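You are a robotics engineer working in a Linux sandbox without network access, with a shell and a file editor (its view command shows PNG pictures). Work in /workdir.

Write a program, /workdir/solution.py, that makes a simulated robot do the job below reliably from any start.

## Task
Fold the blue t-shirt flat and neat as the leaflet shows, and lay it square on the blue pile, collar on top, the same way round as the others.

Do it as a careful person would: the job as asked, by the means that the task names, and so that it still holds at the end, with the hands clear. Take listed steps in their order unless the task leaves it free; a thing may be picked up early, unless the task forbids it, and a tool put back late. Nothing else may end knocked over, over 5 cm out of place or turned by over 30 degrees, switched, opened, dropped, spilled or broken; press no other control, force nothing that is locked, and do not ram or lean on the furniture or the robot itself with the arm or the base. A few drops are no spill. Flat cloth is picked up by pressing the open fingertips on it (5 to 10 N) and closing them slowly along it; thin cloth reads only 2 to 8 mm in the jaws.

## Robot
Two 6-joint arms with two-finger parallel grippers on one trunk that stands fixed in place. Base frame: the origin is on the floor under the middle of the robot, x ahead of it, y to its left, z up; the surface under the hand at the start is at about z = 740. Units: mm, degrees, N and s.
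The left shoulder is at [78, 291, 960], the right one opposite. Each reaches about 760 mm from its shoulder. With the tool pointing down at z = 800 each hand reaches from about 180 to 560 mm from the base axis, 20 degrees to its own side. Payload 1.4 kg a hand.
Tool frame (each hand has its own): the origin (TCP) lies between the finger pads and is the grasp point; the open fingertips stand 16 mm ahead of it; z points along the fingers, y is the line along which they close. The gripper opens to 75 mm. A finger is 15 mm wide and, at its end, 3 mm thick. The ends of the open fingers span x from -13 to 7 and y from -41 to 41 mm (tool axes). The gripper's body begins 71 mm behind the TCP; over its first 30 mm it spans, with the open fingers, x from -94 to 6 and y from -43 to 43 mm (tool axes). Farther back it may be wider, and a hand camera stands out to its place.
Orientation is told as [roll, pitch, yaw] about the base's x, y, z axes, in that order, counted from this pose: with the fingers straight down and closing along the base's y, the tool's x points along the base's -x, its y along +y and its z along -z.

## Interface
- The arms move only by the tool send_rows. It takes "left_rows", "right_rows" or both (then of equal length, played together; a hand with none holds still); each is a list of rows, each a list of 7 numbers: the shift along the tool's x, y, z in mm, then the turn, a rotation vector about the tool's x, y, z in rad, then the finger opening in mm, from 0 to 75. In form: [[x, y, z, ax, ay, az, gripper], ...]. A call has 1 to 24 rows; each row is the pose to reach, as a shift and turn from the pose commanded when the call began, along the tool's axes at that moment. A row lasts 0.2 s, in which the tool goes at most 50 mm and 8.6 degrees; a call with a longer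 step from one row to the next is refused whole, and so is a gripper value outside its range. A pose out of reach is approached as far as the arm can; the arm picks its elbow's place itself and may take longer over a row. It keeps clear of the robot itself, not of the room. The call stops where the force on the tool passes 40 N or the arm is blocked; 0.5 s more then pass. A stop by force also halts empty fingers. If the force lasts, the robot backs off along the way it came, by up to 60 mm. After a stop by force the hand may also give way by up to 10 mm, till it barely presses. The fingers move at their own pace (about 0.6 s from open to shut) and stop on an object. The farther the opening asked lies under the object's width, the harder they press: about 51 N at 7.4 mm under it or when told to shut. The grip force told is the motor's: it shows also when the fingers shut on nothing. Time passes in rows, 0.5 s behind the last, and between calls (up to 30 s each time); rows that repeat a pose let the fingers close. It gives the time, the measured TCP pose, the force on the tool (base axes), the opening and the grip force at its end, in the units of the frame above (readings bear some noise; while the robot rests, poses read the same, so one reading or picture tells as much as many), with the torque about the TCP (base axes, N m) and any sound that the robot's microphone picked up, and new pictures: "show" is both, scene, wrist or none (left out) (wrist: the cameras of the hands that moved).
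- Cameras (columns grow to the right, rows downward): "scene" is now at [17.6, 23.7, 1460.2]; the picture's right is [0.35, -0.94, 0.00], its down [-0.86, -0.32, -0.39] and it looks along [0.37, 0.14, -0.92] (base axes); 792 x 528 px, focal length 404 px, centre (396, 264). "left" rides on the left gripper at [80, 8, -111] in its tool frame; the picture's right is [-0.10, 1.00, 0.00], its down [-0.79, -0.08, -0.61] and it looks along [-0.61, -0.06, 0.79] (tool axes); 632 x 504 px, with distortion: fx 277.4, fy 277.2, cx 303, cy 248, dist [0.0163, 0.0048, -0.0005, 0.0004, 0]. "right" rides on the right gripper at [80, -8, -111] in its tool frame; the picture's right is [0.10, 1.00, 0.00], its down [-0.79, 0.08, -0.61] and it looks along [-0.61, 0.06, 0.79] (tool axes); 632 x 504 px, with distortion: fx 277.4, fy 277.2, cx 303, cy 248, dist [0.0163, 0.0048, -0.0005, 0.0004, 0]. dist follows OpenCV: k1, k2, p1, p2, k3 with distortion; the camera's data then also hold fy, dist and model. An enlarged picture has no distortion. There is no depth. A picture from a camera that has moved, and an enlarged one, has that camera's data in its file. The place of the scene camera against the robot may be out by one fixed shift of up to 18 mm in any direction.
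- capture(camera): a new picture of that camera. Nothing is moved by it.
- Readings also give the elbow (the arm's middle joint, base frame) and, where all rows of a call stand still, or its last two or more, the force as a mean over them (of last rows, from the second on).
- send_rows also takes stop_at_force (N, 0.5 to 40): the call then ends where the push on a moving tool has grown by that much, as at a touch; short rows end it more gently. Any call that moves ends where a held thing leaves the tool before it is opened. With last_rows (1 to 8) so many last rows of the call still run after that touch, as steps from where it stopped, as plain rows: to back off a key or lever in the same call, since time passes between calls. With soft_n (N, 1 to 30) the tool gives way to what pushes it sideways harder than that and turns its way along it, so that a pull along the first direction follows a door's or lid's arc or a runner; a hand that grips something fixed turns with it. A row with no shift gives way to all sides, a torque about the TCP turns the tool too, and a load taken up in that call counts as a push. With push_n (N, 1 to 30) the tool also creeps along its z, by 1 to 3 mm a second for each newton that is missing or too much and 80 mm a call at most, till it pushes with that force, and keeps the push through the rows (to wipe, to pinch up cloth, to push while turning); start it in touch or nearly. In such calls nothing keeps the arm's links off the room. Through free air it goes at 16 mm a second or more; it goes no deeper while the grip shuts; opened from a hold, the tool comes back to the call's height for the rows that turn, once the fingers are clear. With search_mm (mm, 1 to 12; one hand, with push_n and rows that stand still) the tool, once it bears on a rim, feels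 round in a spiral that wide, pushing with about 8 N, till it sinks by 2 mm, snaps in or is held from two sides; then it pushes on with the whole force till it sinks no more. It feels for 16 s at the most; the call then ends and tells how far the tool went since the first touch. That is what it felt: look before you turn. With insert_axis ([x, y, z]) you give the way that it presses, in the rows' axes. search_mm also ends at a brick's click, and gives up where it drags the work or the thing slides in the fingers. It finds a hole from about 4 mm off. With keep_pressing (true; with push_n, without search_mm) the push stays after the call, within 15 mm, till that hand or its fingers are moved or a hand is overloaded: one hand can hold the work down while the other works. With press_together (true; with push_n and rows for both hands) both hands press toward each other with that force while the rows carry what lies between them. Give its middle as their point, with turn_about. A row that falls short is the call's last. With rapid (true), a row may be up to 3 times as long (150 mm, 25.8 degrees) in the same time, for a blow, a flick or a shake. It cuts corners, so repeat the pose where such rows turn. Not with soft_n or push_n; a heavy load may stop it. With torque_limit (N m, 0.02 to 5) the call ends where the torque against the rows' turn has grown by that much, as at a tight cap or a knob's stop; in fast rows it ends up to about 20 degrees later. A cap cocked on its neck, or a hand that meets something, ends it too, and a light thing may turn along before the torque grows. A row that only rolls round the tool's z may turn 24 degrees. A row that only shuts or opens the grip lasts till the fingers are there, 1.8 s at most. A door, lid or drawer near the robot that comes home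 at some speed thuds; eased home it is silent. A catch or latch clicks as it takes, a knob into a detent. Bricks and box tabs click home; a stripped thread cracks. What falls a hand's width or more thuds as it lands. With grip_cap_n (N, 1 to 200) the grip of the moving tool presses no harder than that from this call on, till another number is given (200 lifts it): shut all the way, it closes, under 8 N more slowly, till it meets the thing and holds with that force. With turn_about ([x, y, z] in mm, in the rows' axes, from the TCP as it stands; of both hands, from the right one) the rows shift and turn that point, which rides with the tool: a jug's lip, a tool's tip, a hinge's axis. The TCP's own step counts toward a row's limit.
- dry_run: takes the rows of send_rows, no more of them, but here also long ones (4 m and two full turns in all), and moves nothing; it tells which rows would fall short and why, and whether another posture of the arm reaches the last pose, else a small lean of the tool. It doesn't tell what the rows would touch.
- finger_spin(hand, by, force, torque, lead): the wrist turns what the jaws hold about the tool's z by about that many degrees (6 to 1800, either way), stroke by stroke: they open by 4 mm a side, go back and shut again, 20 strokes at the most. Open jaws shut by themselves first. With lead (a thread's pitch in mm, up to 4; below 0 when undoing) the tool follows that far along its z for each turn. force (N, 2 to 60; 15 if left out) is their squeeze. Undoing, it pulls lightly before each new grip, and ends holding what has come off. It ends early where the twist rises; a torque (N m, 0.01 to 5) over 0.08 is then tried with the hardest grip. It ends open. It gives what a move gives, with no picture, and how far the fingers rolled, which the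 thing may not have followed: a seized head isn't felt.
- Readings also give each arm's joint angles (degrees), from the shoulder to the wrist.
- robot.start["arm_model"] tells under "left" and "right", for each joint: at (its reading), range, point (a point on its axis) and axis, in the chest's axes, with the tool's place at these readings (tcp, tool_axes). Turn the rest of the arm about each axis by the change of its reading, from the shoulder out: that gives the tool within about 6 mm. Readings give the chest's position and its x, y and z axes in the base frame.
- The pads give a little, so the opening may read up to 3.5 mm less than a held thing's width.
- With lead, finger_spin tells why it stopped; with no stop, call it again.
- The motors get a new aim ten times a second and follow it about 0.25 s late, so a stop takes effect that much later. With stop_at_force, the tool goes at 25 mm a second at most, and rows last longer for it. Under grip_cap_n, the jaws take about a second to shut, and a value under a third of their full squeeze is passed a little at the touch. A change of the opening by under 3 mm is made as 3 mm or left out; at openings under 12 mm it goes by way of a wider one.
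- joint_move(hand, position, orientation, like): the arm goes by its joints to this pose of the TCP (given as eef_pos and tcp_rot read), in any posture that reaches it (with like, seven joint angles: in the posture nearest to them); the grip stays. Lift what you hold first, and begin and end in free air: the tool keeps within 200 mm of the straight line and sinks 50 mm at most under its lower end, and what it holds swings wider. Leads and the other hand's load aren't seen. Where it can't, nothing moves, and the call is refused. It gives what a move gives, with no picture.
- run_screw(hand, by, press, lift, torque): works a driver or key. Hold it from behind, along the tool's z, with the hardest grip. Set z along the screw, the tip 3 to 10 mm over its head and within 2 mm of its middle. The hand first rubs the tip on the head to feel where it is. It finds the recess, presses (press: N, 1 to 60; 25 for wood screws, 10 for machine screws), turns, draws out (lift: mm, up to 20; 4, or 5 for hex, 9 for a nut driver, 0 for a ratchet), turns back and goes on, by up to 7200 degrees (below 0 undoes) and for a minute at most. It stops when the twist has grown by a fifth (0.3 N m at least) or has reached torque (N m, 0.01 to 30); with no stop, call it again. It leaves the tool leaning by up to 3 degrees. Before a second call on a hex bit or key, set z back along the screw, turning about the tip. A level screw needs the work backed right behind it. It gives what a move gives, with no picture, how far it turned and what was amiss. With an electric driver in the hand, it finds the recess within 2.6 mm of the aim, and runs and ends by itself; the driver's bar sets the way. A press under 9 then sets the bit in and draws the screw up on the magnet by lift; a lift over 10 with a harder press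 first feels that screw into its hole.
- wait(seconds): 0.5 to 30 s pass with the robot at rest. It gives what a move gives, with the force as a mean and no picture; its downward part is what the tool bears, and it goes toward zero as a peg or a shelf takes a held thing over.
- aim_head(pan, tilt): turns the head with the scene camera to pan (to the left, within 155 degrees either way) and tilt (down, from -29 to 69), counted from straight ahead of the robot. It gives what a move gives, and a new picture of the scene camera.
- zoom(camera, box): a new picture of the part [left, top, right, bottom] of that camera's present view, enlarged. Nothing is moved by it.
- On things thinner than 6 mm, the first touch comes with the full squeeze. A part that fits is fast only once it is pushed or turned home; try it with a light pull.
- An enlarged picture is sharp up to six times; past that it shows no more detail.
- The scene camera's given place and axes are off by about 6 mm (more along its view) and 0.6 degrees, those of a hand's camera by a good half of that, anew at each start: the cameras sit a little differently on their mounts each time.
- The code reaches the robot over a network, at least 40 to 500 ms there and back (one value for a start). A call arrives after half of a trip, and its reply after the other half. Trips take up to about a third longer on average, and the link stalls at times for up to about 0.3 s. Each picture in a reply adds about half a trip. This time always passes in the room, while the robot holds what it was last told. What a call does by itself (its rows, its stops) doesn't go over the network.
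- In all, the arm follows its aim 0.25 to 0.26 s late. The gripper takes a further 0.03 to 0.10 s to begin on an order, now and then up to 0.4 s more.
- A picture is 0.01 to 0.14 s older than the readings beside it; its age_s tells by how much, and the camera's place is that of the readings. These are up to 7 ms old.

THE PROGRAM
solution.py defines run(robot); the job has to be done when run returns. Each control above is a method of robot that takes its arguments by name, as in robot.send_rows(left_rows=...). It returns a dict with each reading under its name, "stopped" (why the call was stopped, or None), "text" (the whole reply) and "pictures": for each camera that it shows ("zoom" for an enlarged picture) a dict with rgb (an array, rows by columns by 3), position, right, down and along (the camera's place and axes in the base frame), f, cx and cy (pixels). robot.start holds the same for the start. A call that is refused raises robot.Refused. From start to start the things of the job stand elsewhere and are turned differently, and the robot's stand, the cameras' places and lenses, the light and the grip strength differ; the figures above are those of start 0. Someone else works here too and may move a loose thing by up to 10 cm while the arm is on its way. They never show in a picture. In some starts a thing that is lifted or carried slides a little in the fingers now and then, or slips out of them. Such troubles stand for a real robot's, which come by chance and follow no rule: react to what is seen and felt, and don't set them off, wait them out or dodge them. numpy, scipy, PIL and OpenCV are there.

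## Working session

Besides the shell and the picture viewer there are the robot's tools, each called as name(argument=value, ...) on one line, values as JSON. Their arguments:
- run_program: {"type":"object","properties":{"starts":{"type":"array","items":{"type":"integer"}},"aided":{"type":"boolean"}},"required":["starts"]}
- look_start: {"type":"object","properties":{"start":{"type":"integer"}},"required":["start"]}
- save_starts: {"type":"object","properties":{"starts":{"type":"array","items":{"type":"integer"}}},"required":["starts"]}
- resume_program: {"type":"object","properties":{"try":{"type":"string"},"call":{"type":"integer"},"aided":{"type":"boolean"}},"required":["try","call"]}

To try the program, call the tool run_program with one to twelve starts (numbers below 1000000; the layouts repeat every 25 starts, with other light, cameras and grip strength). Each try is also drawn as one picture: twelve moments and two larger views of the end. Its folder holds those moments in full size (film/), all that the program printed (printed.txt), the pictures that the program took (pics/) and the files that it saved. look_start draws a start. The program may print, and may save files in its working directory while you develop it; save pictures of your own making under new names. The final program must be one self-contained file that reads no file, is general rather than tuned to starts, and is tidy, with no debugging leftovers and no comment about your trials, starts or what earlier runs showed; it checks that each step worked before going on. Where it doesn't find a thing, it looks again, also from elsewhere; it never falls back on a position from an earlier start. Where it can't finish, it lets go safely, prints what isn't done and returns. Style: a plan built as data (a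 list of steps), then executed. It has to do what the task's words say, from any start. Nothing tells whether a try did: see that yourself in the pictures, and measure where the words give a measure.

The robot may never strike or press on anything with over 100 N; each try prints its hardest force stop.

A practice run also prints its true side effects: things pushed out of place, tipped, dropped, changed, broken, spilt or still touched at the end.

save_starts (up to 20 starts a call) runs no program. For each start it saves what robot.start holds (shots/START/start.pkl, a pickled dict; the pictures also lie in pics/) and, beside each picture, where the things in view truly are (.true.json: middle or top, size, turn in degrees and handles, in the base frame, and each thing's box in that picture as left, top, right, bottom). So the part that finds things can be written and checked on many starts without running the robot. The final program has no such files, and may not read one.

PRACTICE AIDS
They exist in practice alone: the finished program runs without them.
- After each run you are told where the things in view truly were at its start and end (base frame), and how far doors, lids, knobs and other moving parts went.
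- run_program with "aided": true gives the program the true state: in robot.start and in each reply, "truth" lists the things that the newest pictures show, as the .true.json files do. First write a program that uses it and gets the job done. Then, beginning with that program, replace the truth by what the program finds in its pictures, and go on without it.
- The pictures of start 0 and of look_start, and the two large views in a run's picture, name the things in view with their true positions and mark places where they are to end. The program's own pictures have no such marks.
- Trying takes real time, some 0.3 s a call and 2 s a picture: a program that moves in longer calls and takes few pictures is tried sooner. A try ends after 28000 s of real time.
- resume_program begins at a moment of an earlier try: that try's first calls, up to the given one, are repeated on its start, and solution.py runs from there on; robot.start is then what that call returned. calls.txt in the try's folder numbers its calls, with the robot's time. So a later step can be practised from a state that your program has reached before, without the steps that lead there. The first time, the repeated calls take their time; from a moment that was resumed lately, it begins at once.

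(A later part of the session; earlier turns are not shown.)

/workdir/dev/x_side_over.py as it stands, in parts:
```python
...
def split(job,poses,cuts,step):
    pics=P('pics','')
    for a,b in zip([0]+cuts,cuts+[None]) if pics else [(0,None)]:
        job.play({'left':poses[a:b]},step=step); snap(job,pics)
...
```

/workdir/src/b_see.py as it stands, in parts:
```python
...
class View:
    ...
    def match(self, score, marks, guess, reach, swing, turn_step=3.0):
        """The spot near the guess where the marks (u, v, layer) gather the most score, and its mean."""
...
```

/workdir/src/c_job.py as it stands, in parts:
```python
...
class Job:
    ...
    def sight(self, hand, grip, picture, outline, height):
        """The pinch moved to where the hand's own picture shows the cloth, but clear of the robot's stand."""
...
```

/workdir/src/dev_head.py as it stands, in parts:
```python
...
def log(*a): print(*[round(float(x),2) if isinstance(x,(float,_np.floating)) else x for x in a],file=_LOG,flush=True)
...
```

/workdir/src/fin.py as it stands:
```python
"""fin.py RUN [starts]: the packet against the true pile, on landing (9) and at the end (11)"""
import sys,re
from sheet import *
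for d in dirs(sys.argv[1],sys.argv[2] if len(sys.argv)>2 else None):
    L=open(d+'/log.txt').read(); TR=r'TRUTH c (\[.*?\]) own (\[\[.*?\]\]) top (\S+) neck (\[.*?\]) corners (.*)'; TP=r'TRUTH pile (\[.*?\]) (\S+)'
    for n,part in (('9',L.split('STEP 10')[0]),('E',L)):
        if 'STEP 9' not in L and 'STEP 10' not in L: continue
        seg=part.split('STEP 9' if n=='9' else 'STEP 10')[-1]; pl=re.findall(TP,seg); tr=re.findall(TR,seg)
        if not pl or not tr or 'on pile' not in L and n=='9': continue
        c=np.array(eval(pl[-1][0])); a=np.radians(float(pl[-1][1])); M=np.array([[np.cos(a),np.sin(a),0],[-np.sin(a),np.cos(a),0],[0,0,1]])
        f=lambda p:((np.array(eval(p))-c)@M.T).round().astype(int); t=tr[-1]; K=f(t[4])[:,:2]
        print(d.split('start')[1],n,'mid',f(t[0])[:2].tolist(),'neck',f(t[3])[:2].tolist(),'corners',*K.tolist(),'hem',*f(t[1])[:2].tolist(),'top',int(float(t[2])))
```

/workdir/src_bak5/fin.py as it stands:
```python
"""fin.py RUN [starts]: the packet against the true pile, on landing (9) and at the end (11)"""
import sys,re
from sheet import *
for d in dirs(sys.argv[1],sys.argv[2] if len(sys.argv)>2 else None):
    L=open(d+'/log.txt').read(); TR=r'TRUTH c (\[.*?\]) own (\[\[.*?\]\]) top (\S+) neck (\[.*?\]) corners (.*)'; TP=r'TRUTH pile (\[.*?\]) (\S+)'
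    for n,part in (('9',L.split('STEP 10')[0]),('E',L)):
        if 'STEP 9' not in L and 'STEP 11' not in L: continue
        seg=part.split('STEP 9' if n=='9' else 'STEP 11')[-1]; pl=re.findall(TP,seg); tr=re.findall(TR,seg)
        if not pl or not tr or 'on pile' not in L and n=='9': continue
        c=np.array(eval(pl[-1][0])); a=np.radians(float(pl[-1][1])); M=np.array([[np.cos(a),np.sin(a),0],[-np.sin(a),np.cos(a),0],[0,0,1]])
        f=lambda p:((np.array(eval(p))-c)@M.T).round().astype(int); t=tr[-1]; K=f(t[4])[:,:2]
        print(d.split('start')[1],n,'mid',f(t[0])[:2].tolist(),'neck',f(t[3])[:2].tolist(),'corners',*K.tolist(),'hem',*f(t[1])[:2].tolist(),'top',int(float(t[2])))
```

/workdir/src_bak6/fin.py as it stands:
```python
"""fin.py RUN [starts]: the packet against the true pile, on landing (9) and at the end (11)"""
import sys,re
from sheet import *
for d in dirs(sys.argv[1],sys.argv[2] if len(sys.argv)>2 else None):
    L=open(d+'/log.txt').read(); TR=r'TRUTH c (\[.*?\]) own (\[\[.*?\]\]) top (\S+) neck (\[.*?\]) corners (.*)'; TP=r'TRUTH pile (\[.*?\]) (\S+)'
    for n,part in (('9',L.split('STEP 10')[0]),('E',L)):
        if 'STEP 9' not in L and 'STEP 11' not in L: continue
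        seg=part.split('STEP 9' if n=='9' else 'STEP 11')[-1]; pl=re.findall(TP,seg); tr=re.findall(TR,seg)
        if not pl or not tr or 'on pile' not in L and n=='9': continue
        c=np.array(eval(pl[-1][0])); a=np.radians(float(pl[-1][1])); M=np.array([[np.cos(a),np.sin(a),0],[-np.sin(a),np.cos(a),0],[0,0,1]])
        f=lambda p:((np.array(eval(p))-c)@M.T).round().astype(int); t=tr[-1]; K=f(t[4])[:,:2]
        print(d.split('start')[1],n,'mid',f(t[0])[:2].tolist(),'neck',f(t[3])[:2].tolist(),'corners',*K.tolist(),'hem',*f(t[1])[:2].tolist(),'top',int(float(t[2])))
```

run_program(starts=[177,183,189,178,188,212,201,219,210,207,222,217], aided=true)

```text
start 177: the program ran to its end; ended at 313 s after 193 calls; force stops 0; side effects: none; picture: runs/047_start177/film.png
truly, at the start (base frame, mm): blue t-shirt middle [406.0, 14.0, 742.0], its own corners (two of the hem, then the upper outer ends) [[175.0, -153.0, 742.0], [174.0, 180.0, 742.0], [519.0, 267.0, 743.0], [522.0, -238.0, 743.0]], the middle of its top edge [609.0, 15.0, 742.0], 100% lying open; folded blue t-shirt middle [356.0, 450.0, 771.0], turned -111.0 degrees; folded blue t-shirt middle [366.0, 453.0, 750.0], turned -114.0 degrees
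truly, at the end (base frame, mm): blue t-shirt middle [336.0, 438.0, 797.0], its own corners (two of the hem, then the upper outer ends) [[439.0, 461.0, 784.0], [387.0, 352.0, 797.0], [386.0, 464.0, 803.0], [361.0, 390.0, 807.0]], the middle of its top edge [429.0, 392.0, 783.0], 26% lying open; red pillar candle middle [237.0, 620.0, 771.0], turned 90.0 degrees; folded blue t-shirt middle [362.0, 431.0, 771.0], turned -112.0 degrees; candle socket middle [237.0, 705.0, 748.0], turned 90.0 degrees; folded blue t-shirt middle [368.0, 431.0, 750.0], turned -113.0 degrees; top frame middle [352.0, 660.0, 746.0], turned -90.0 degrees; lantern roof middle [497.0, 660.0, 772.0], turned -90.0 degrees; lantern base middle [357.0, 830.0, 752.0], turned -90.0 degrees
The shirt is folded and lies on the pile.

start 183: the program ran to its end; ended at 227 s after 149 calls; force stops 0; side effects: none; picture: runs/047_start183/film.png
truly, at the start (base frame, mm): blue t-shirt middle [528.0, 50.0, 742.0], its own corners (two of the hem, then the upper outer ends) [[297.0, -117.0, 742.0], [297.0, 216.0, 742.0], [643.0, 302.0, 743.0], [643.0, -202.0, 743.0]], the middle of its top edge [731.0, 50.0, 742.0], 100% lying open; folded blue t-shirt middle [528.0, 471.0, 771.0], turned -62.0 degrees; folded blue t-shirt middle [535.0, 475.0, 750.0], turned -65.0 degrees
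truly, at the end (base frame, mm): blue t-shirt middle [395.0, -63.0, 751.0], its own corners (two of the hem, then the upper outer ends) [[278.0, -20.0, 749.0], [293.0, -97.0, 746.0], [368.0, -18.0, 755.0], [393.0, -122.0, 751.0]], the middle of its top edge [283.0, -60.0, 742.0], 27% lying open; red pillar candle middle [337.0, 670.0, 771.0], turned 90.0 degrees; candle socket middle [337.0, 755.0, 748.0], turned 90.0 degrees; top frame middle [452.0, 710.0, 746.0], turned -90.0 degrees
Could not slide the pile within reach of both hands: the hand has no room to slide the pile.
Not done: slide the pile within reach of both hands; turn the packet over and lay it square on the pile

start 189: the program ran to its end; ended at 249 s after 153 calls; force stops 0; side effects: none; picture: runs/047_start189/film.png
truly, at the start (base frame, mm): blue t-shirt middle [528.0, 100.0, 742.0], its own corners (two of the hem, then the upper outer ends) [[297.0, -67.0, 742.0], [297.0, 266.0, 742.0], [643.0, 352.0, 743.0], [643.0, -152.0, 743.0]], the middle of its top edge [731.0, 100.0, 742.0], 100% lying open; folded blue t-shirt middle [423.0, 475.0, 771.0], turned -90.0 degrees; folded blue t-shirt middle [433.0, 477.0, 750.0], turned -93.0 degrees
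truly, at the end (base frame, mm): blue t-shirt middle [438.0, 481.0, 793.0], its own corners (two of the hem, then the upper outer ends) [[530.0, 536.0, 790.0], [533.0, 415.0, 788.0], [482.0, 540.0, 795.0], [470.0, 429.0, 801.0]], the middle of its top edge [555.0, 467.0, 783.0], 28% lying open; red pillar candle middle [337.0, 720.0, 771.0], turned 90.0 degrees; folded blue t-shirt middle [443.0, 467.0, 771.0], turned -93.0 degrees; folded blue t-shirt middle [453.0, 464.0, 750.0], turned -94.0 degrees; candle socket middle [337.0, 805.0, 748.0], turned 90.0 degrees
The shirt is folded and lies on the pile.

start 178: the program ran to its end; ended at 360 s after 251 calls; force stops 0; side effects: none; picture: runs/047_start178/film.png
truly, at the start (base frame, mm): blue t-shirt middle [428.0, 0.0, 742.0], its own corners (two of the hem, then the upper outer ends) [[197.0, -166.0, 742.0], [196.0, 167.0, 742.0], [543.0, 253.0, 743.0], [543.0, -252.0, 743.0]], the middle of its top edge [631.0, 0.0, 742.0], 100% lying open; folded blue t-shirt middle [373.0, 442.0, 771.0], turned -115.0 degrees; folded blue t-shirt middle [382.0, 447.0, 750.0], turned -117.0 degrees; leaflet middle [737.0, 323.0, 873.0], turned -91.0 degrees
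truly, at the end (base frame, mm): blue t-shirt middle [337.0, 436.0, 797.0], its own corners (two of the hem, then the upper outer ends) [[454.0, 460.0, 786.0], [392.0, 352.0, 787.0], [390.0, 479.0, 801.0], [301.0, 364.0, 795.0]], the middle of its top edge [448.0, 388.0, 783.0], 27% lying open; red pillar candle middle [237.0, 620.0, 771.0], turned 90.0 degrees; candle socket middle [237.0, 705.0, 748.0], turned 90.0 degrees; folded blue t-shirt middle [371.0, 429.0, 771.0], turned -107.0 degrees; top frame middle [352.0, 660.0, 746.0], turned -90.0 degrees; folded blue t-shirt middle [378.0, 425.0, 750.0], turned -107.0 degrees; lantern base middle [357.0, 830.0, 752.0], turned -90.0 degrees; lantern roof middle [497.0, 660.0, 772.0], turned -90.0 degrees
The shirt is folded and lies on the pile.

start 188: the program ran to its end; ended at 274 s after 181 calls; force stops 0; side effects: none; picture: runs/047_start188/film.png
truly, at the start (base frame, mm): blue t-shirt middle [408.0, 23.0, 742.0], its own corners (two of the hem, then the upper outer ends) [[175.0, -142.0, 742.0], [178.0, 191.0, 742.0], [525.0, 274.0, 743.0], [521.0, -230.0, 743.0]], the middle of its top edge [611.0, 22.0, 742.0], 100% lying open; folded blue t-shirt middle [374.0, 436.0, 771.0], turned -101.0 degrees; folded blue t-shirt middle [383.0, 434.0, 750.0], turned -103.0 degrees; leaflet middle [732.0, 385.0, 873.0], turned -94.0 degrees
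truly, at the end (base frame, mm): blue t-shirt middle [370.0, -76.0, 752.0], its own corners (two of the hem, then the upper outer ends) [[283.0, -19.0, 774.0], [260.0, -106.0, 745.0], [348.0, -24.0, 749.0], [380.0, -140.0, 752.0]], the middle of its top edge [257.0, -69.0, 742.0], 26% lying open; red pillar candle middle [237.0, 620.0, 771.0], turned 90.0 degrees; candle socket middle [237.0, 705.0, 748.0], turned 90.0 degrees; folded blue t-shirt middle [374.0, 436.0, 771.0], turned -101.0 degrees; folded blue t-shirt middle [383.0, 434.0, 750.0], turned -103.0 degrees; top frame middle [352.0, 660.0, 746.0], turned -90.0 degrees; lantern base middle [357.0, 830.0, 752.0], turned -90.0 degrees
Could not slide the pile within reach of both hands: the pile is not in sight.
Not done: slide the pile within reach of both hands; turn the packet over and lay it square on the pile

start 212: the program ran to its end; ended at 315 s after 197 calls; force stops 0; side effects: none; picture: runs/047_start212/film.png
truly, at the start (base frame, mm): blue t-shirt middle [528.0, 100.0, 742.0], its own corners (two of the hem, then the upper outer ends) [[297.0, -66.0, 742.0], [296.0, 267.0, 742.0], [643.0, 353.0, 743.0], [643.0, -152.0, 743.0]], the middle of its top edge [731.0, 100.0, 742.0], 100% lying open; folded blue t-shirt middle [468.0, 488.0, 771.0], turned -60.0 degrees; folded blue t-shirt middle [474.0, 493.0, 750.0], turned -63.0 degrees
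truly, at the end (base frame, mm): blue t-shirt middle [458.0, 482.0, 793.0], its own corners (two of the hem, then the upper outer ends) [[503.0, 590.0, 789.0], [575.0, 491.0, 789.0], [486.0, 543.0, 787.0], [507.0, 455.0, 796.0]], the middle of its top edge [562.0, 534.0, 784.0], 30% lying open; red pillar candle middle [337.0, 720.0, 771.0], turned 90.0 degrees; folded blue t-shirt middle [471.0, 482.0, 771.0], turned -60.0 degrees; folded blue t-shirt middle [480.0, 480.0, 750.0], turned -62.0 degrees; candle socket middle [337.0, 805.0, 748.0], turned 90.0 degrees
The shirt is folded and lies on the pile.

start 201: the program ran to its end; ended at 298 s after 203 calls; force stops 0; side effects: none; picture: runs/047_start201/film.png
truly, at the start (base frame, mm): blue t-shirt middle [428.0, 0.0, 742.0], its own corners (two of the hem, then the upper outer ends) [[197.0, -167.0, 742.0], [197.0, 166.0, 742.0], [543.0, 252.0, 743.0], [543.0, -252.0, 743.0]], the middle of its top edge [631.0, 0.0, 742.0], 100% lying open; folded blue t-shirt middle [331.0, 366.0, 771.0], turned -70.0 degrees; folded blue t-shirt middle [340.0, 375.0, 750.0], turned -72.0 degrees
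truly, at the end (base frame, mm): blue t-shirt middle [308.0, 355.0, 796.0], its own corners (two of the hem, then the upper outer ends) [[377.0, 453.0, 786.0], [431.0, 339.0, 787.0], [294.0, 413.0, 792.0], [361.0, 295.0, 798.0]], the middle of its top edge [400.0, 414.0, 790.0], 26% lying open; red pillar candle middle [237.0, 620.0, 771.0], turned 90.0 degrees; candle socket middle [237.0, 705.0, 748.0], turned 90.0 degrees; folded blue t-shirt middle [329.0, 360.0, 771.0], turned -63.0 degrees; top frame middle [352.0, 660.0, 746.0], turned -90.0 degrees; folded blue t-shirt middle [340.0, 356.0, 750.0], turned -65.0 degrees; lantern base middle [357.0, 830.0, 752.0], turned -90.0 degrees
The shirt is folded and lies on the pile.

start 219: the program ran to its end; ended at 103 s after 63 calls; force stops 0; side effects: none; picture: runs/047_start219/film.png
truly, at the start (base frame, mm): blue t-shirt middle [410.0, -55.0, 742.0], its own corners (two of the hem, then the upper outer ends) [[176.0, -218.0, 742.0], [181.0, 115.0, 742.0], [529.0, 196.0, 743.0], [521.0, -309.0, 743.0]], the middle of its top edge [613.0, -58.0, 742.0], 100% lying open; folded blue t-shirt middle [327.0, 365.0, 771.0], turned -113.0 degrees; folded blue t-shirt middle [336.0, 370.0, 750.0], turned -116.0 degrees
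truly, at the end (base frame, mm): blue t-shirt middle [384.0, -6.0, 743.0], its own corners (two of the hem, then the upper outer ends) [[161.0, -176.0, 742.0], [148.0, 143.0, 745.0], [506.0, 159.0, 741.0], [513.0, -246.0, 743.0]], the middle of its top edge [584.0, 11.0, 742.0], 97% lying open; red pillar candle middle [237.0, 570.0, 771.0], turned 90.0 degrees; candle socket middle [237.0, 655.0, 748.0], turned 90.0 degrees; folded blue t-shirt middle [327.0, 365.0, 771.0], turned -113.0 degrees; top frame middle [352.0, 610.0, 746.0], turned -90.0 degrees; folded blue t-shirt middle [336.0, 370.0, 750.0], turned -116.0 degrees; lantern base middle [357.0, 780.0, 752.0], turned -90.0 degrees; lantern roof middle [497.0, 610.0, 772.0], turned -90.0 degrees
Could not fold the first side and sleeve in: row 1 steps farther than a row can; nothing moved.
Not done: fold the first side and sleeve in; make room at the other corner; fold the second side and sleeve in; make room at the hem; fold the hem to the collar; turn the packet round; slide the pile within reach of both hands; turn the packet over and lay it square on the pile

start 210: the program ran to its end; ended at 90 s after 66 calls; force stops 0; side effects: class tee on the floor; picture: runs/047_start210/film.png
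truly, at the start (base frame, mm): blue t-shirt middle [431.0, -143.0, 742.0], its own corners (two of the hem, then the upper outer ends) [[210.0, -323.0, 742.0], [190.0, 9.0, 741.0], [530.0, 116.0, 743.0], [562.0, -387.0, 743.0]], the middle of its top edge [633.0, -130.0, 742.0], 100% lying open; folded blue t-shirt middle [385.0, 347.0, 771.0], turned -103.0 degrees; folded blue t-shirt middle [395.0, 346.0, 750.0], turned -106.0 degrees
truly, at the end (base frame, mm): blue t-shirt middle [108.0, -614.0, 657.0], its own corners (two of the hem, then the upper outer ends) [[124.0, -692.0, 581.0], [60.0, -523.0, 711.0], [123.0, -542.0, 593.0], [0.0, -600.0, 500.0]], the middle of its top edge [171.0, -699.0, 547.0], 17% lying open; red pillar candle middle [287.0, 520.0, 771.0], turned 90.0 degrees; candle socket middle [287.0, 605.0, 748.0], turned 90.0 degrees; top frame middle [402.0, 560.0, 746.0], turned -90.0 degrees; folded blue t-shirt middle [385.0, 347.0, 771.0], turned -103.0 degrees; folded blue t-shirt middle [395.0, 346.0, 750.0], turned -106.0 degrees; lantern base middle [407.0, 730.0, 752.0], turned -90.0 degrees
Could not fold the first side and sleeve in: row 1 steps farther than a row can; nothing moved.
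Not done: fold the first side and sleeve in; make room at the other corner; fold the second side and sleeve in; make room at the hem; fold the hem to the collar; turn the packet round; slide the pile within reach of both hands; turn the packet over and lay it square on the pile

start 207: the program ran to its end; ended at 340 s after 169 calls; force stops 0; side effects: none; picture: runs/047_start207/film.png
truly, at the start (base frame, mm): blue t-shirt middle [401.0, 57.0, 742.0], its own corners (two of the hem, then the upper outer ends) [[166.0, -105.0, 742.0], [173.0, 228.0, 742.0], [521.0, 307.0, 743.0], [510.0, -198.0, 743.0]], the middle of its top edge [604.0, 53.0, 742.0], 100% lying open; folded blue t-shirt middle [353.0, 452.0, 771.0], turned -89.0 degrees; folded blue t-shirt middle [363.0, 455.0, 750.0], turned -92.0 degrees
truly, at the end (base frame, mm): blue t-shirt middle [344.0, 443.0, 794.0], its own corners (two of the hem, then the upper outer ends) [[429.0, 518.0, 783.0], [463.0, 396.0, 791.0], [383.0, 481.0, 796.0], [365.0, 398.0, 794.0]], the middle of its top edge [454.0, 460.0, 785.0], 29% lying open; red pillar candle middle [237.0, 670.0, 771.0], turned 90.0 degrees; folded blue t-shirt middle [354.0, 439.0, 771.0], turned -86.0 degrees; folded blue t-shirt middle [366.0, 442.0, 750.0], turned -87.0 degrees; candle socket middle [237.0, 755.0, 748.0], turned 90.0 degrees; top frame middle [352.0, 710.0, 746.0], turned -90.0 degrees
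The shirt is folded and lies on the pile.

start 222: the program ran to its end; ended at 301 s after 178 calls; force stops 0; side effects: none; picture: runs/047_start222/film.png
truly, at the start (base frame, mm): blue t-shirt middle [478.0, 50.0, 742.0], its own corners (two of the hem, then the upper outer ends) [[247.0, -117.0, 742.0], [247.0, 216.0, 742.0], [593.0, 302.0, 743.0], [593.0, -202.0, 743.0]], the middle of its top edge [681.0, 50.0, 742.0], 100% lying open; folded blue t-shirt middle [467.0, 448.0, 771.0], turned -66.0 degrees; folded blue t-shirt middle [474.0, 454.0, 750.0], turned -68.0 degrees; leaflet middle [747.0, 440.0, 873.0], turned -89.0 degrees
truly, at the end (base frame, mm): blue t-shirt middle [446.0, 437.0, 793.0], its own corners (two of the hem, then the upper outer ends) [[521.0, 527.0, 786.0], [566.0, 430.0, 790.0], [476.0, 494.0, 791.0], [492.0, 389.0, 795.0]], the middle of its top edge [546.0, 483.0, 789.0], 28% lying open; red pillar candle middle [287.0, 670.0, 771.0], turned 90.0 degrees; candle socket middle [287.0, 755.0, 748.0], turned 90.0 degrees; folded blue t-shirt middle [463.0, 439.0, 771.0], turned -72.0 degrees; top frame middle [402.0, 710.0, 746.0], turned -90.0 degrees; folded blue t-shirt middle [472.0, 439.0, 750.0], turned -73.0 degrees
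The shirt is folded and lies on the pile.

start 217: the program ran to its end; ended at 249 s after 143 calls; force stops 0; side effects: none; picture: runs/047_start217/film.png
truly, at the start (base frame, mm): blue t-shirt middle [497.0, 55.0, 742.0], its own corners (two of the hem, then the upper outer ends) [[260.0, -103.0, 742.0], [272.0, 230.0, 742.0], [621.0, 303.0, 743.0], [603.0, -202.0, 743.0]], the middle of its top edge [700.0, 47.0, 742.0], 100% lying open; folded blue t-shirt middle [397.0, 413.0, 771.0], turned -96.0 degrees; folded blue t-shirt middle [407.0, 410.0, 750.0], turned -99.0 degrees
truly, at the end (base frame, mm): blue t-shirt middle [365.0, 419.0, 793.0], its own corners (two of the hem, then the upper outer ends) [[449.0, 493.0, 790.0], [483.0, 382.0, 790.0], [414.0, 471.0, 792.0], [382.0, 369.0, 794.0]], the middle of its top edge [475.0, 436.0, 785.0], 27% lying open; red pillar candle middle [337.0, 670.0, 771.0], turned 90.0 degrees; folded blue t-shirt middle [393.0, 407.0, 771.0], turned -93.0 degrees; folded blue t-shirt middle [402.0, 405.0, 750.0], turned -94.0 degrees; candle socket middle [337.0, 755.0, 748.0], turned 90.0 degrees; top frame middle [452.0, 710.0, 746.0], turned -90.0 degrees
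Could not turn the packet over and lay it square on the pile: the shirt does not lie square on the pile.
Not done: turn the packet over and lay it square on the pile
```

```bash
cd /workdir/src; python3 fin.py 047 | grep " 9 "; grep -H "on pile" ../runs/047_*/log.txt | sed 's/.*start//'; grep -c MISSED ../runs/047_*/log.txt | sed 's/.*start//;s/.log.txt//' | tr '\n' ' '; echo;  for s in 210 219; do echo == $s; sed -n '/STEP 2/,$p' ../runs/047_start$s/log.txt | grep -v TRUTH | cut -c1-160 | grep -B7 -A9 "FAILED\|LOST"; done
```

```text
177 9 mid [-26, -6] neck [75, -14] corners [-110, 72] [-105, -96] [81, -101] [72, 75] hem [60, 55, 13] [54, -66, 27] top 820
178 9 mid [-34, -6] neck [86, -18] corners [-117, 83] [-133, -66] [68, -97] [111, 33] hem [70, 53, 15] [44, -69, 17] top 821
189 9 mid [-7, 10] neck [110, 2] corners [-98, -81] [109, -78] [92, 102] [-106, 89] hem [81, 70, 19] [92, -50, 18] top 818
201 9 mid [-21, 2] neck [88, 13] corners [-113, 70] [-82, -89] [91, -72] [61, 113] hem [85, 60, 15] [83, -67, 17] top 821
207 9 mid [-11, 0] neck [100, 12] corners [-106, 86] [-101, -97] [101, -89] [84, 99] hem [79, 71, 12] [106, -53, 21] top 817
212 9 mid [-11, -3] neck [105, -9] corners [-105, -85] [95, -107] [90, 88] [-105, 87] hem [82, 68, 20] [95, -53, 18] top 817
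217 9 mid [-28, 5] neck [79, 29] corners [-120, 82] [-105, -95] [96, -67] [53, 107] hem [51, 85, 19] [91, -23, 19] top 839
222 9 mid [-16, -2] neck [93, 12] corners [-116, 74] [-107, -88] [94, -90] [74, 105] hem [83, 62, 16] [95, -45, 19] top 814
177/log.txt:on pile [-54. -17.] -1.5 0.79 jut 0
178/log.txt:on pile [-44.7   2.8] -3.69 0.79 jut 0
189/log.txt:on pile [-33.5  -2.4] 0.49 0.85 jut 0
201/log.txt:on pile [-50.2   1.2] 4.23 0.84 jut 0
207/log.txt:on pile [-42.1   0.6] 0.73 0.86 jut 0
212/log.txt:on pile [-38.5 -10.6] -0.11 0.82 jut 0
217/log.txt:on pile [-54.5  -6.1] 13.42 0.83 jut 0
222/log.txt:on pile [-44.4  -2.5] 2.24 0.74 jut 0
177:0 178:1 183:0 188:2 189:2 201:1 207:1 210:3 212:3 217:1 219:2 222:0 
== 210
  t=81.2 r aim [152.9 136.9 757. ] err [-3.8 -3.8 17.2] ori [-10. -50.   3.] F [0.6, -3.6, 15.9] gap 1.9
course left [0. 0. 0.] room 46
course right [ 30. -15. -30.] room -23
course left [-15.  30.   0.] room 4
  t=83.3 l aim [441.5 238.9 814.9] err [0. 0. 0.] ori [11. 24. -5.] F [0.9, 0.0, 0.3] gap 1.9
  t=83.3 r aim [152.3 133.3 774.6] err [0. 0. 0.] ori [ -5. -46.  14.] F [1.2, 1.0, -1.5] gap 1.9
> right hand out of reach, approached as far as the arm can: row 6 (row 6: the arm would meet the robot's body; short by 4.0 mm and 1.0 degrees)
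FAILED fold the first side and sleeve in row 1 steps farther than a row can; nothing moved
  t=84.8 l aim [441.5 238.9 814.9] err [0.2 0.  0.4] ori [11. 24. -5.] F [1.0, -0.2, -0.1] gap 29.8
  t=84.8 r aim [152.3 133.3 774.6] err [ 1.  -0.2  0.2] ori [ -6. -46.  15.] F [-0.7, -0.4, 1.5] gap 29.8
course left [0. 0. 0.] room 114
course right [ 0. 15.  0.] room -4
course left [0. 0. 0.] room 24
  t=85.6 l aim [441.7 238.9 831.8] err [0. 0. 0.] ori [11. 24. -5.] F [0.1, -0.4, -0.9] gap 29.8
  t=85.6 r aim [153.3 133.1 774.9] err [0. 0. 0.] ori [ -6. -46.  15.] F [1.1, 0.6, 1.0] gap 29.8
> right hand out of reach, approached as far as the arm can: row 1 (row 1: the arm would meet the robot's body; short by 17.0 mm and 4.0 degrees)
  t=90.3 l aim [130. 520. 965.] err [-0.2 -0.8 -1.1] ori [60. -0. -0.] F [-0.2, -1.0, -1.4] gap 29.8
== 219
  t=89.5 r aim [168.7 141.4 757.2] err [ 0.3 -0.3  0.4] ori [-16. -39.  11.] F [0.1, -0.8, 1.4] gap 2.1
course left [ 0. 15.  0.] room 23
course right [  0. -30.  15.] room -9
course left [ 15.   0. -30.] room 0
  t=92.8 l aim [511.7 133.3 845.3] err [0. 0. 0.] ori [-13.  49.   3.] F [-1.4, 0.2, -0.4] gap 1.6
  t=92.8 r aim [169.6 125.3 788.2] err [0. 0. 0.] ori [-10. -31.  13.] F [0.5, 1.4, -0.4] gap 2.1
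> right hand out of reach, approached as far as the arm can: row 10 (row 10: the arm would meet the robot's body; short by 4.0 mm and 1.0 degrees)
FAILED fold the first side and sleeve in row 1 steps farther than a row can; nothing moved
course left [0. 0. 0.] room 1
  t=95.2 l aim [511.7 133.3 820. ] err [-0.3  0.1  1.6] ori [-13.  49.   3.] F [0.0, 0.8, 1.3] gap 1.6
  t=97.0 l aim [511.7 133.3 820. ] err [0.2 0.5 1.4] ori [-13.  49.   3.] F [-0.6, 0.1, 0.4] gap 29.7
  t=97.0 r aim [169.6 125.3 788.2] err [ 0.1 -0.1 -0.1] ori [-10. -31.  13.] F [0.3, 0.4, 0.1] gap 30.1
course left [0. 0. 0.] room 81
course right [0. 0. 0.] room 1
course left [0. 0. 0.] room 1
  t=98.1 l aim [512.7 133.2 837.4] err [0. 0. 0.] ori [-13.  49.   3.] F [-0.3, -0.5, -0.5] gap 29.7
  t=98.1 r aim [169.  125.3 789.4] err [0. 0. 0.] ori [-10. -31.  13.] F [-0.6, -0.3, -0.8] gap 30.1
```

```bash
cd /workdir/src; for s in 210 219; do echo == $s; sed -n '/STEP 2/,$p' ../runs/047_start$s/log.txt | grep -v TRUTH | cut -c1-150 | awk '/^  t=/{ if ($2!=ph || $NF!=pg) print; ph=$2; pg=$NF; next} {print; ph=""}' | head -62; done
```

```text
== 210
STEP 2 fold the first side and sleeve in call 6 t 10.4 layout 10 {} error [15.5  5.6 -3.6]
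grip left [513.9  90.8 740. ] off 0.0 yaw 3.53 tilt 20.0 lean 3 gap None room 42
grip right [210.2 -21.1 740. ] off -15.0 yaw -11.47 tilt -10.0 lean 7 gap 38 room 0
grip left [513.9  90.8 740. ] off 0.0 yaw 3.53 tilt 30.0 lean 3 gap 52 room 4
  t=14.7 l aim [513.  105.7 794. ] err [-0.4 -0.2 -1.1] ori [ 5. 30. -3.] F [2.0, -1.2, -1.1] gap 74.6
  t=14.7 r aim [240.2  -4.5 794. ] err [-0.3  0.1  0.2] ori [-12. -10.  -7.] F [-1.5, -1.2, 0.4] gap 74.6
sighted right [-5.  9.  0.] 0.89 h 3
  t=17.2 r aim [208.6   4.5 753.1] err [-0.4 -0.8  0.8] ori [-12. -10.  -7.] F [-0.6, 0.2, 1.2] gap 34.2
  t=18.7 r aim [208.6   4.5 748.6] err [-0.9 -0.4  1.2] ori [-12. -10.  -8.] F [-0.6, -1.2, 4.2] gap 34.0
sighted right [-5.  9.  0.] 0.88 h 5.58
  t=22.8 r aim [205.2 -12.1 742. ] err [-2.7  5.7  4.3] ori [-13. -11.  -6.] F [1.7, 2.1, 7.6] gap 0.0
MISSED ['right']
  t=23.9 r aim [205.2 -12.1 768. ] err [-0.7  0.4 -0.8] ori [-13. -10.  -7.] F [-0.3, -1.4, 0.2] gap 25.0
  t=25.1 r aim [238.3  -4.5 766.8] err [-0.6  0.3 -0.3] ori [-13. -10. -11.] F [-0.9, -1.9, 1.3] gap 74.8
sighted right [-10.  -3.   0.] 0.71 h 3
  t=26.6 r aim [203.6  -7.5 754.3] err [0.4 0.  1.2] ori [-13. -10. -11.] F [-0.1, -1.0, 0.6] gap 34.2
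  t=29.0 r aim [203.6  -7.5 747.7] err [-0.3 -1.3  2.4] ori [-13. -10. -11.] F [0.2, -0.8, 3.2] gap 34.0
  t=31.3 r aim [203.6  -7.5 742.3] err [-1.4 -0.6  6.8] ori [-14. -11. -11.] F [2.5, 0.5, 11.6] gap 33.8
sighted right [-10.  -3.   0.] 0.72 h 4.62
  t=33.8 r aim [200.2 -24.1 739.1] err [-4.9  4.5  6.2] ori [-14. -12. -10.] F [1.6, 1.9, 9.7] gap 0.0
MISSED ['right']
  t=34.8 r aim [200.2 -24.1 765.1] err [-0.2  0.4 -0.2] ori [-14. -10. -11.] F [0.1, 0.6, -0.8] gap 25.0
  t=36.0 r aim [241.7  -4.5 769.4] err [ 0.6 -0.8  0.3] ori [-12. -10.  -4.] F [0.0, -0.7, 1.7] gap 74.6
sighted right [-14. -13.   0.] 0.51 h 3
  t=37.4 r aim [199.6 -17.5 752.2] err [-0.1 -0.7  0.8] ori [-12. -10.  -4.] F [0.0, 0.4, -0.8] gap 33.7
  t=40.6 r aim [199.6 -17.5 743.8] err [-1.1 -0.6  3.6] ori [-12. -10.  -4.] F [0.3, -2.3, 8.0] gap 33.5
  t=41.4 r aim [199.6 -17.5 741.7] err [-1.7 -0.4  5.4] ori [-12. -11.  -4.] F [2.8, -1.5, 12.8] gap 33.3
sighted right [-14. -15.   0.] 0.51 h 4.67
  t=43.8 r aim [196.2 -34.1 740.5] err [-2.4  9.7  5.6] ori [-13. -12.  -2.] F [1.1, 2.2, 10.3] gap 0.0
MISSED ['right']
  t=44.8 r aim [196.2 -34.1 766.5] err [-0.9  0.3 -0.4] ori [-12. -10.  -4.] F [0.3, 1.5, -0.4] gap 25.0
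RETRY the cloth could not be pinched
  t=46.2 l aim [513.  105.7 794. ] err [ 0.5 -0.4  0.7] ori [ 5. 30. -4.] F [0.3, -1.0, 0.0] gap 30.1
  t=46.2 r aim [196.2 -34.1 766.5] err [-0.5  0.1 -0.6] ori [-12. -10.  -4.] F [1.1, 0.1, -1.1] gap 29.9
course left [0. 0. 0.] room 115
course right [0. 0. 0.] room 20
course left [0. 0. 0.] room 20
  t=47.6 l aim [513.  105.7 864. ] err [-0.3 -0.3 -1.2] ori [ 5. 30. -3.] F [-0.1, 0.5, -0.6] gap 30.1
  t=47.6 r aim [196.2 -34.1 836.5] err [-0.4 -0.1 -1. ] ori [-12. -10.  -4.] F [0.3, 1.2, -0.9] gap 29.9
  t=51.3 l aim [130. 520. 965.] err [ 0.   0.5 -0.6] ori [60.  0.  0.] F [1.1, 1.4, 1.3] gap 30.1
  t=51.3 r aim [ 130. -520.  965.] err [ 1.1 -1.2 -0.3] ori [-60.   0.   0.] F [-0.3, -1.6, 0.2] gap 29.9
zoom call 38 fold the first side and sleeve in
half Spot((184.4,-175.6),8.1) 0.68 [154.5 156.5 158.5 161.5 162.5 213.5 239.5 242.5 179.5]
AGAIN fold the first side and sleeve in
grip left [469.4  92.  740. ] off 0.0 yaw 8.14 tilt 20.0 lean 3 gap None room 42
grip right [196.1 -45.1 740. ] off -20.0 yaw -11.86 tilt -30.0 lean 7 gap 39 room 2
grip left [469.4  92.  740. ] off 0.0 yaw 8.14 tilt 30.0 lean 3 gap 43 room 9
  t=55.2 l aim [467.3 106.8 794. ] err [ 1.  -0.3  0.1] ori [10. 30. -4.] F [-1.9, 1.4, 0.4] gap 74.6
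  t=55.2 r aim [199.6 -28.5 794. ] err [ 0.4 -1.9  0.1] ori [-16. -30.  -8.] F [-0.7, -1.2, 0.0] gap 75.0
sighted right [-13.   9.   0.] 0.54 h 3
  t=57.5 r aim [186.6 -19.5 757.3] err [ 0.2 -0.7 -0.3] ori [-16. -30.  -8.] F [-1.2, -0.6, 0.9] gap 34.0
  t=62.2 r aim [186.6 -19.5 745. ] err [-1.3 -0.5  4.2] ori [-16. -30.  -8.] F [1.6, -2.2, 5.8] gap 33.8
sighted right [-13.   9.   0.] 0.54 h 1.56
  t=67.0 r aim [183.1 -36.1 739.9] err [-6.   3.   6.5] ori [-17. -32.  -8.] F [0.2, 1.1, 5.3] gap 2.0
  t=68.0 l aim [467.3 106.8 765.5] err [ 0.5 -1.5  0.5] ori [10. 30. -4.] F [1.0, -0.1, -0.4] gap 74.6
sighted left [-15.  -4.   0.] 0.7 h 3
  t=69.8 l aim [452.3 102.8 753.1] err [-0.1 -1.2  1. ] ori [10. 30. -4.] F [-0.3, -0.5, 0.7] gap 29.6
sighted left [-14.  -4.   0.] 0.72 h 1.83
  t=77.0 l aim [454.4  88.  739.1] err [8.4 1.7 5.7] ori [10. 32. -3.] F [-1.3, 2.3, 7.1] gap 1.9
folding 98.0 90.0
course left [0. 0. 0.] room 39
course right [15. 15.  0.] room -5
== 219
STEP 2 fold the first side and sleeve in call 6 t 11.6 layout 19 {} error [-17.3   3.4  -3.6]
grip left [506.1 172.8 740. ] off 0.0 yaw -0.72 tilt 20.0 lean 3 gap None room 27
grip right [194.9  83.7 740. ] off -20.0 yaw -20.72 tilt -20.0 lean 3 gap 37 room -1
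grip left [506.1 172.8 740. ] off 0.0 yaw -0.72 tilt 35.0 lean 3 gap 55 room 9
  t=17.4 l aim [506.3 187.8 794. ] err [ 0.2  0.1 -1.4] ori [ 1. 35. -4.] F [0.9, -0.4, 0.4] gap 75.0
  t=17.4 r aim [215.   99.6 794. ] err [1.1 0.5 0.9] ori [-22. -20.  -3.] F [-0.4, -1.4, 0.3] gap 75.0
sighted right [-2. 19.  0.] 0.63 h 3
  t=20.6 r aim [198.9 118.6 754.1] err [ 1.  -0.7  0.6] ori [-22. -20.  -3.] F [0.9, 1.2, 0.2] gap 34.0
  t=23.1 r aim [198.9 118.6 748.2] err [-0.2  0.1  1.7] ori [-22. -20.  -3.] F [-0.3, -1.4, 2.5] gap 33.8
sighted right [-2. 18.  0.] 0.63 h 4.12
  t=30.6 r aim [192.9 102.7 740. ] err [-4.7  7.5  7.7] ori [-22. -22.  -2.] F [0.9, 1.9, 5.2] gap 0.0
MISSED ['right']
  t=31.9 r aim [192.9 102.7 766. ] err [-2.2  0.3 -1.3] ori [-22. -21.  -3.] F [-0.1, 1.0, -0.3] gap 25.1
  t=33.3 r aim [211.4  99.6 766.4] err [-0.6  1.3  0.5] ori [-23. -20.  -7.] F [-0.7, -1.0, 0.7] gap 74.8
sighted right [-8. 10.  0.] 0.74 h 3
  t=35.1 r aim [192.9 109.6 755.3] err [-0.9 -0.7  0.3] ori [-23. -20.  -7.] F [-1.4, -1.4, 0.9] gap 34.0
  t=41.2 r aim [192.9 109.6 740.9] err [-3.6  0.1  7.8] ori [-24. -21.  -8.] F [0.9, -4.0, 8.0] gap 33.8
sighted right [-8. 10.  0.] 0.75 h 2.42
  t=47.5 r aim [186.9  93.7 734.6] err [-7.4  8.6 11.3] ori [-24. -23.  -7.] F [3.0, 1.8, 8.9] gap 0.0
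MISSED ['right']
  t=48.8 r aim [186.9  93.7 760.6] err [-1.5 -1.   0.4] ori [-23. -20.  -8.] F [-0.3, -0.2, -0.3] gap 25.1
  t=50.3 r aim [217.7  99.6 769. ] err [ 1.4 -0.4 -0.6] ori [-21. -20.   0.] F [-0.1, -0.5, -0.4] gap 74.8
sighted right [-23.   1.   0.] 0.83 h 3
  t=52.2 r aim [179.9 100.6 753.2] err [-0.1 -1.8  1.7] ori [-21. -20.   0.] F [-0.6, -0.7, 0.1] gap 34.5
  t=56.8 r aim [179.9 100.6 742.1] err [-2.5  0.   6.2] ori [-21. -21.   0.] F [0.5, -1.9, 6.4] gap 34.3
sighted right [-23.   1.   0.] 0.82 h 3.71
  t=63.2 r aim [173.9  84.7 735.1] err [-5.7 13.2 13. ] ori [-20. -24.   3.] F [0.9, 2.9, 10.4] gap 2.1
  t=64.6 l aim [506.3 187.8 766. ] err [-0.3  0.1  1.2] ori [ 1. 35. -4.] F [-0.1, -0.3, 1.1] gap 75.0
sighted left [ -8. -28.   0.] 0.28 h 3
  t=66.3 l aim [498.3 159.8 753.6] err [-0.1 -0.7 -1.1] ori [ 1. 35. -4.] F [-0.5, 0.3, 1.0] gap 29.9
sighted left [ -2. -28.   0.] 0.27 h -0.67
  t=74.5 l aim [498.3 159.8 760.3] err [-0.5 -0.5 -0.4] ori [ 1. 35. -4.] F [2.0, -0.3, -0.9] gap 29.9
  t=85.9 l aim [504.1 144.8 735.7] err [9.3 1.4 6.9] ori [ 1. 37. -3.] F [-1.7, 1.4, 7.8] gap 2.1
folding 98.0 90.0
course left [0. 0. 0.] room 24
course right [15. 15.  0.] room -5
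course left [  0. -15.   0.] room 6
  t=89.5 l aim [513.9 189.6 797.3] err [-2.  -0.6 -3.3] ori [ 2. 49. -4.] F [0.5, -1.0, -1.4] gap 2.1
  t=89.5 r aim [168.7 141.4 757.2] err [ 0.3 -0.3  0.4] ori [-16. -39.  11.] F [0.1, -0.8, 1.4] gap 2.1
course left [ 0. 15.  0.] room 23
course right [  0. -30.  15.] room -9
course left [ 15.   0. -30.] room 0
  t=92.8 l aim [511.7 133.3 845.3] err [0. 0. 0.] ori [-13.  49.   3.] F [-1.4, 0.2, -0.4] gap 1.6
  t=92.8 r aim [169.6 125.3 788.2] err [0. 0. 0.] ori [-10. -31.  13.] F [0.5, 1.4, -0.4] gap 2.1
> right hand out of reach, approached as far as the arm can: row 10 (row 10: the arm would meet the robot's body; short by 4.0 mm and 1.0 degrees)
FAILED fold the first side and sleeve in row 1 steps farther than a row can; nothing moved
course left [0. 0. 0.] room 1
  t=95.2 l aim [511.7 133.3 820. ] err [-0.3  0.1  1.6] ori [-13.  49.   3.] F [0.0, 0.8, 1.3] gap 1.6
  t=97.0 l aim [511.7 133.3 820. ] err [0.2 0.5 1.4] ori [-13.  49.   3.] F [-0.6, 0.1, 0.4] gap 29.7
  t=97.0 r aim [169.6 125.3 788.2] err [ 0.1 -0.1 -0.1] ori [-10. -31.  13.] F [0.3, 0.4, 0.1] gap 30.1
course left [0. 0. 0.] room 81
course right [0. 0. 0.] room 1
course left [0. 0. 0.] room 1
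  t=98.1 l aim [512.7 133.2 837.4] err [0. 0. 0.] ori [-13.  49.   3.] F [-0.3, -0.5, -0.5] gap 29.7
  t=98.1 r aim [169.  125.3 789.4] err [0. 0. 0.] ori [-10. -31.  13.] F [-0.6, -0.3, -0.8] gap 30.1
> right hand out of reach, approached as far as the arm can: row 1 (row 1: the arm would meet the robot's body; short by 16.0 mm and 0.0 degrees)
  t=103.1 l aim [130. 520. 965.] err [0.7 0.8 2.7] ori [60.  0. -0.] F [0.8, -0.1, -1.0] gap 29.7
  t=103.1 r aim [ 130. -520.  965.] err [ 1.9 -2.1  0.9] ori [-60.   0.   0.] F [0.6, -0.9, -0.2] gap 30.1
STEP 3 make room at the other corner call 62 t 103.1
STEP 4 fold the second side and sleeve in call 62 t 103.1
STEP 5 make room at the hem call 62 t 103.1
STEP 6 fold the hem to the collar call 62 t 103.1
```

```bash
cd /workdir/src; cat > ms.py <<'E'
import re,glob,sys,numpy as np
for r in sys.argv[1].split(','):
 for d in sorted(glob.glob(f'/workdir/runs/{r}_*')):
    step=None; prev={}; sight={}; seq={}
    try: L=open(d+'/log.txt').read().split('\n')
    except: continue
    def flush():
        for h,s in seq.items():
            if len(s)>1: print(d[-12:].replace('_start','/'),step,h,' | '.join(s))
        seq.clear()
    for i,l in enumerate(L):
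        if l.startswith(('STEP','AGAIN')):
            flush()
            if l.startswith('STEP'): step=l.split()[1]
        m=re.match(r'sighted (\w)\w+ \[(.*)\] (\S+) h (\S+)',l)
        if m and m[4]=='3': sight[m[1]]=m[2].replace('.','').split()[:2]
        m=re.match(r'  t=(\S+) (\w) aim \[(.*?)\] err \[(.*?)\] ori \[(.*?)\] F \[(.*?)\] gap (\S+)',l)
        if m:
            h=m[2]; r_=dict(aim=np.array(m[3].split(),float),err=np.array(m[4].split(),float),ori=m[5].replace('.','').split(),F=np.array(m[6].split(','),float),gap=float(m[7]))
            p=prev.get(h)
            if p and 28<p['gap']<46 and r_['gap']<19 and r_['aim'][2]<775 and step in '2469' and h in sight:
                seq.setdefault(h,[]).append((f"x{p['aim'][0]:.0f} o{','.join(p['ori'][:2])} " if h not in seq else '')+f"s{','.join(sight[h])} L{p['ori'][2]} F{p['F'][2]:.0f} g{r_['gap']}")
            prev[h]=r_
    flush()
E
python3 ms.py 041,043,045,046,047
```

```text
041/132 4 r s-4,5 L-3 F7 g0.0 | s-4,5 L-7 F10 g1.2 | s-4,5 L0 F10 g4.8
041/133 2 l s-8,3 L3 F7 g0.8 | s-8,3 L7 F13 g2.8
041/137 2 l s1,-3 L3 F6 g0.7 | s1,-3 L7 F9 g2.0
041/142 4 r s-4,11 L-3 F6 g1.7 | s-4,11 L-7 F9 g0.0 | s-4,11 L0 F14 g2.0
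041/144 2 r s-3,21 L-3 F5 g1.3 | s-3,21 L-7 F9 g0.0 | s-3,21 L0 F11 g2.6
041/145 2 r s-2,0 L-3 F6 g1.8 | s-2,0 L-7 F8 g2.1
041/148 4 r s-2,1 L-3 F7 g1.7 | s-2,1 L-7 F9 g1.4 | s-2,1 L0 F12 g2.0
043/150 2 l s-3,-5 L3 F7 g0.0 | s-7,0 L7 F10 g3.2
043/150 4 r s-3,9 L3 F10 g1.1 | s-2,3 L7 F8 g4.0
043/158 2 l s-8,4 L3 F8 g1.2 | s-7,7 L7 F9 g2.7
043/160 2 r s-4,8 L-3 F7 g0.0 | s-10,1 L-7 F8 g3.3
043/164 2 l s-3,0 L3 F6 g0.0 | s-3,3 L7 F11 g2.9
043/167 4 r s0,11 L-3 F7 g0.4 | s-2,9 L-6 F9 g0.0 | s-3,9 L0 F12 g3.2
045/119 2 r s-10,16 L-3 F7 g0.0 | s28,6 L-7 F9 g0.0 | s-24,0 L0 F12 g4.5
045/128 2 r s15,-17 L-3 F6 g0.0 | s16,-17 L-7 F9 g3.2
045/158 2 l s-8,4 L3 F7 g0.8 | s-8,9 L7 F8 g3.5
046/175 4 r s-6,8 L3 F8 g0.0 | s-9,6 L7 F9 g4.2
046/182 4 r s1,7 L-3 F7 g0.0 | s-2,6 L-7 F8 g1.6
046/183 2 l s-10,4 L3 F6 g1.1 | s-12,8 L7 F11 g3.8
046/185 2 r s-4,6 L-3 F5 g1.2 | s-5,1 L-7 F9 g0.0 | s-10,-5 L-0 F12 g2.7
046/187 2 l s0,-3 L3 F9 g1.1 | s-2,0 L7 F9 g3.0
046/189 2 l s-3,0 L3 F6 g0.2 | s-3,3 L7 F10 g2.3
047/178 2 r s14,-12 L-3 F8 g1.3 | s-4,-20 L-6 F10 g3.3
047/188 2 l s-11,-4 L7 F9 g0.0 | s-22,8 L12 F11 g2.1
047/188 2 r s-16,-19 L4 F6 g0.0 | s-11,-18 L8 F12 g2.4
047/189 2 l s-2,0 L7 F8 g0.0 | s-1,4 L11 F9 g0.0 | s2,6 L4 F15 g2.0
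047/201 4 r s-1,4 L-5 F9 g0.0 | s0,3 L-8 F12 g2.3
047/207 4 r s2,5 L-3 F9 g0.0 | s-1,6 L-7 F10 g2.1
047/210 2 r s-5,9 L-7 F10 g0.0 | s-10,-3 L-11 F12 g0.0 | s-14,-13 L-4 F13 g0.0
047/212 2 l s-2,-2 L7 F10 g1.5 | s-4,2 L11 F11 g0.0 | s1,3 L4 F15 g5.0
047/212 4 r s0,10 L7 F9 g0.0 | s-2,6 L11 F10 g2.6
047/217 2 l s-4,-6 L7 F7 g0.0 | s-5,2 L11 F11 g2.4
047/219 2 r s-2,19 L-3 F8 g0.0 | s-8,10 L-8 F11 g0.0 | s-23,1 L0 F12 g2.1
```

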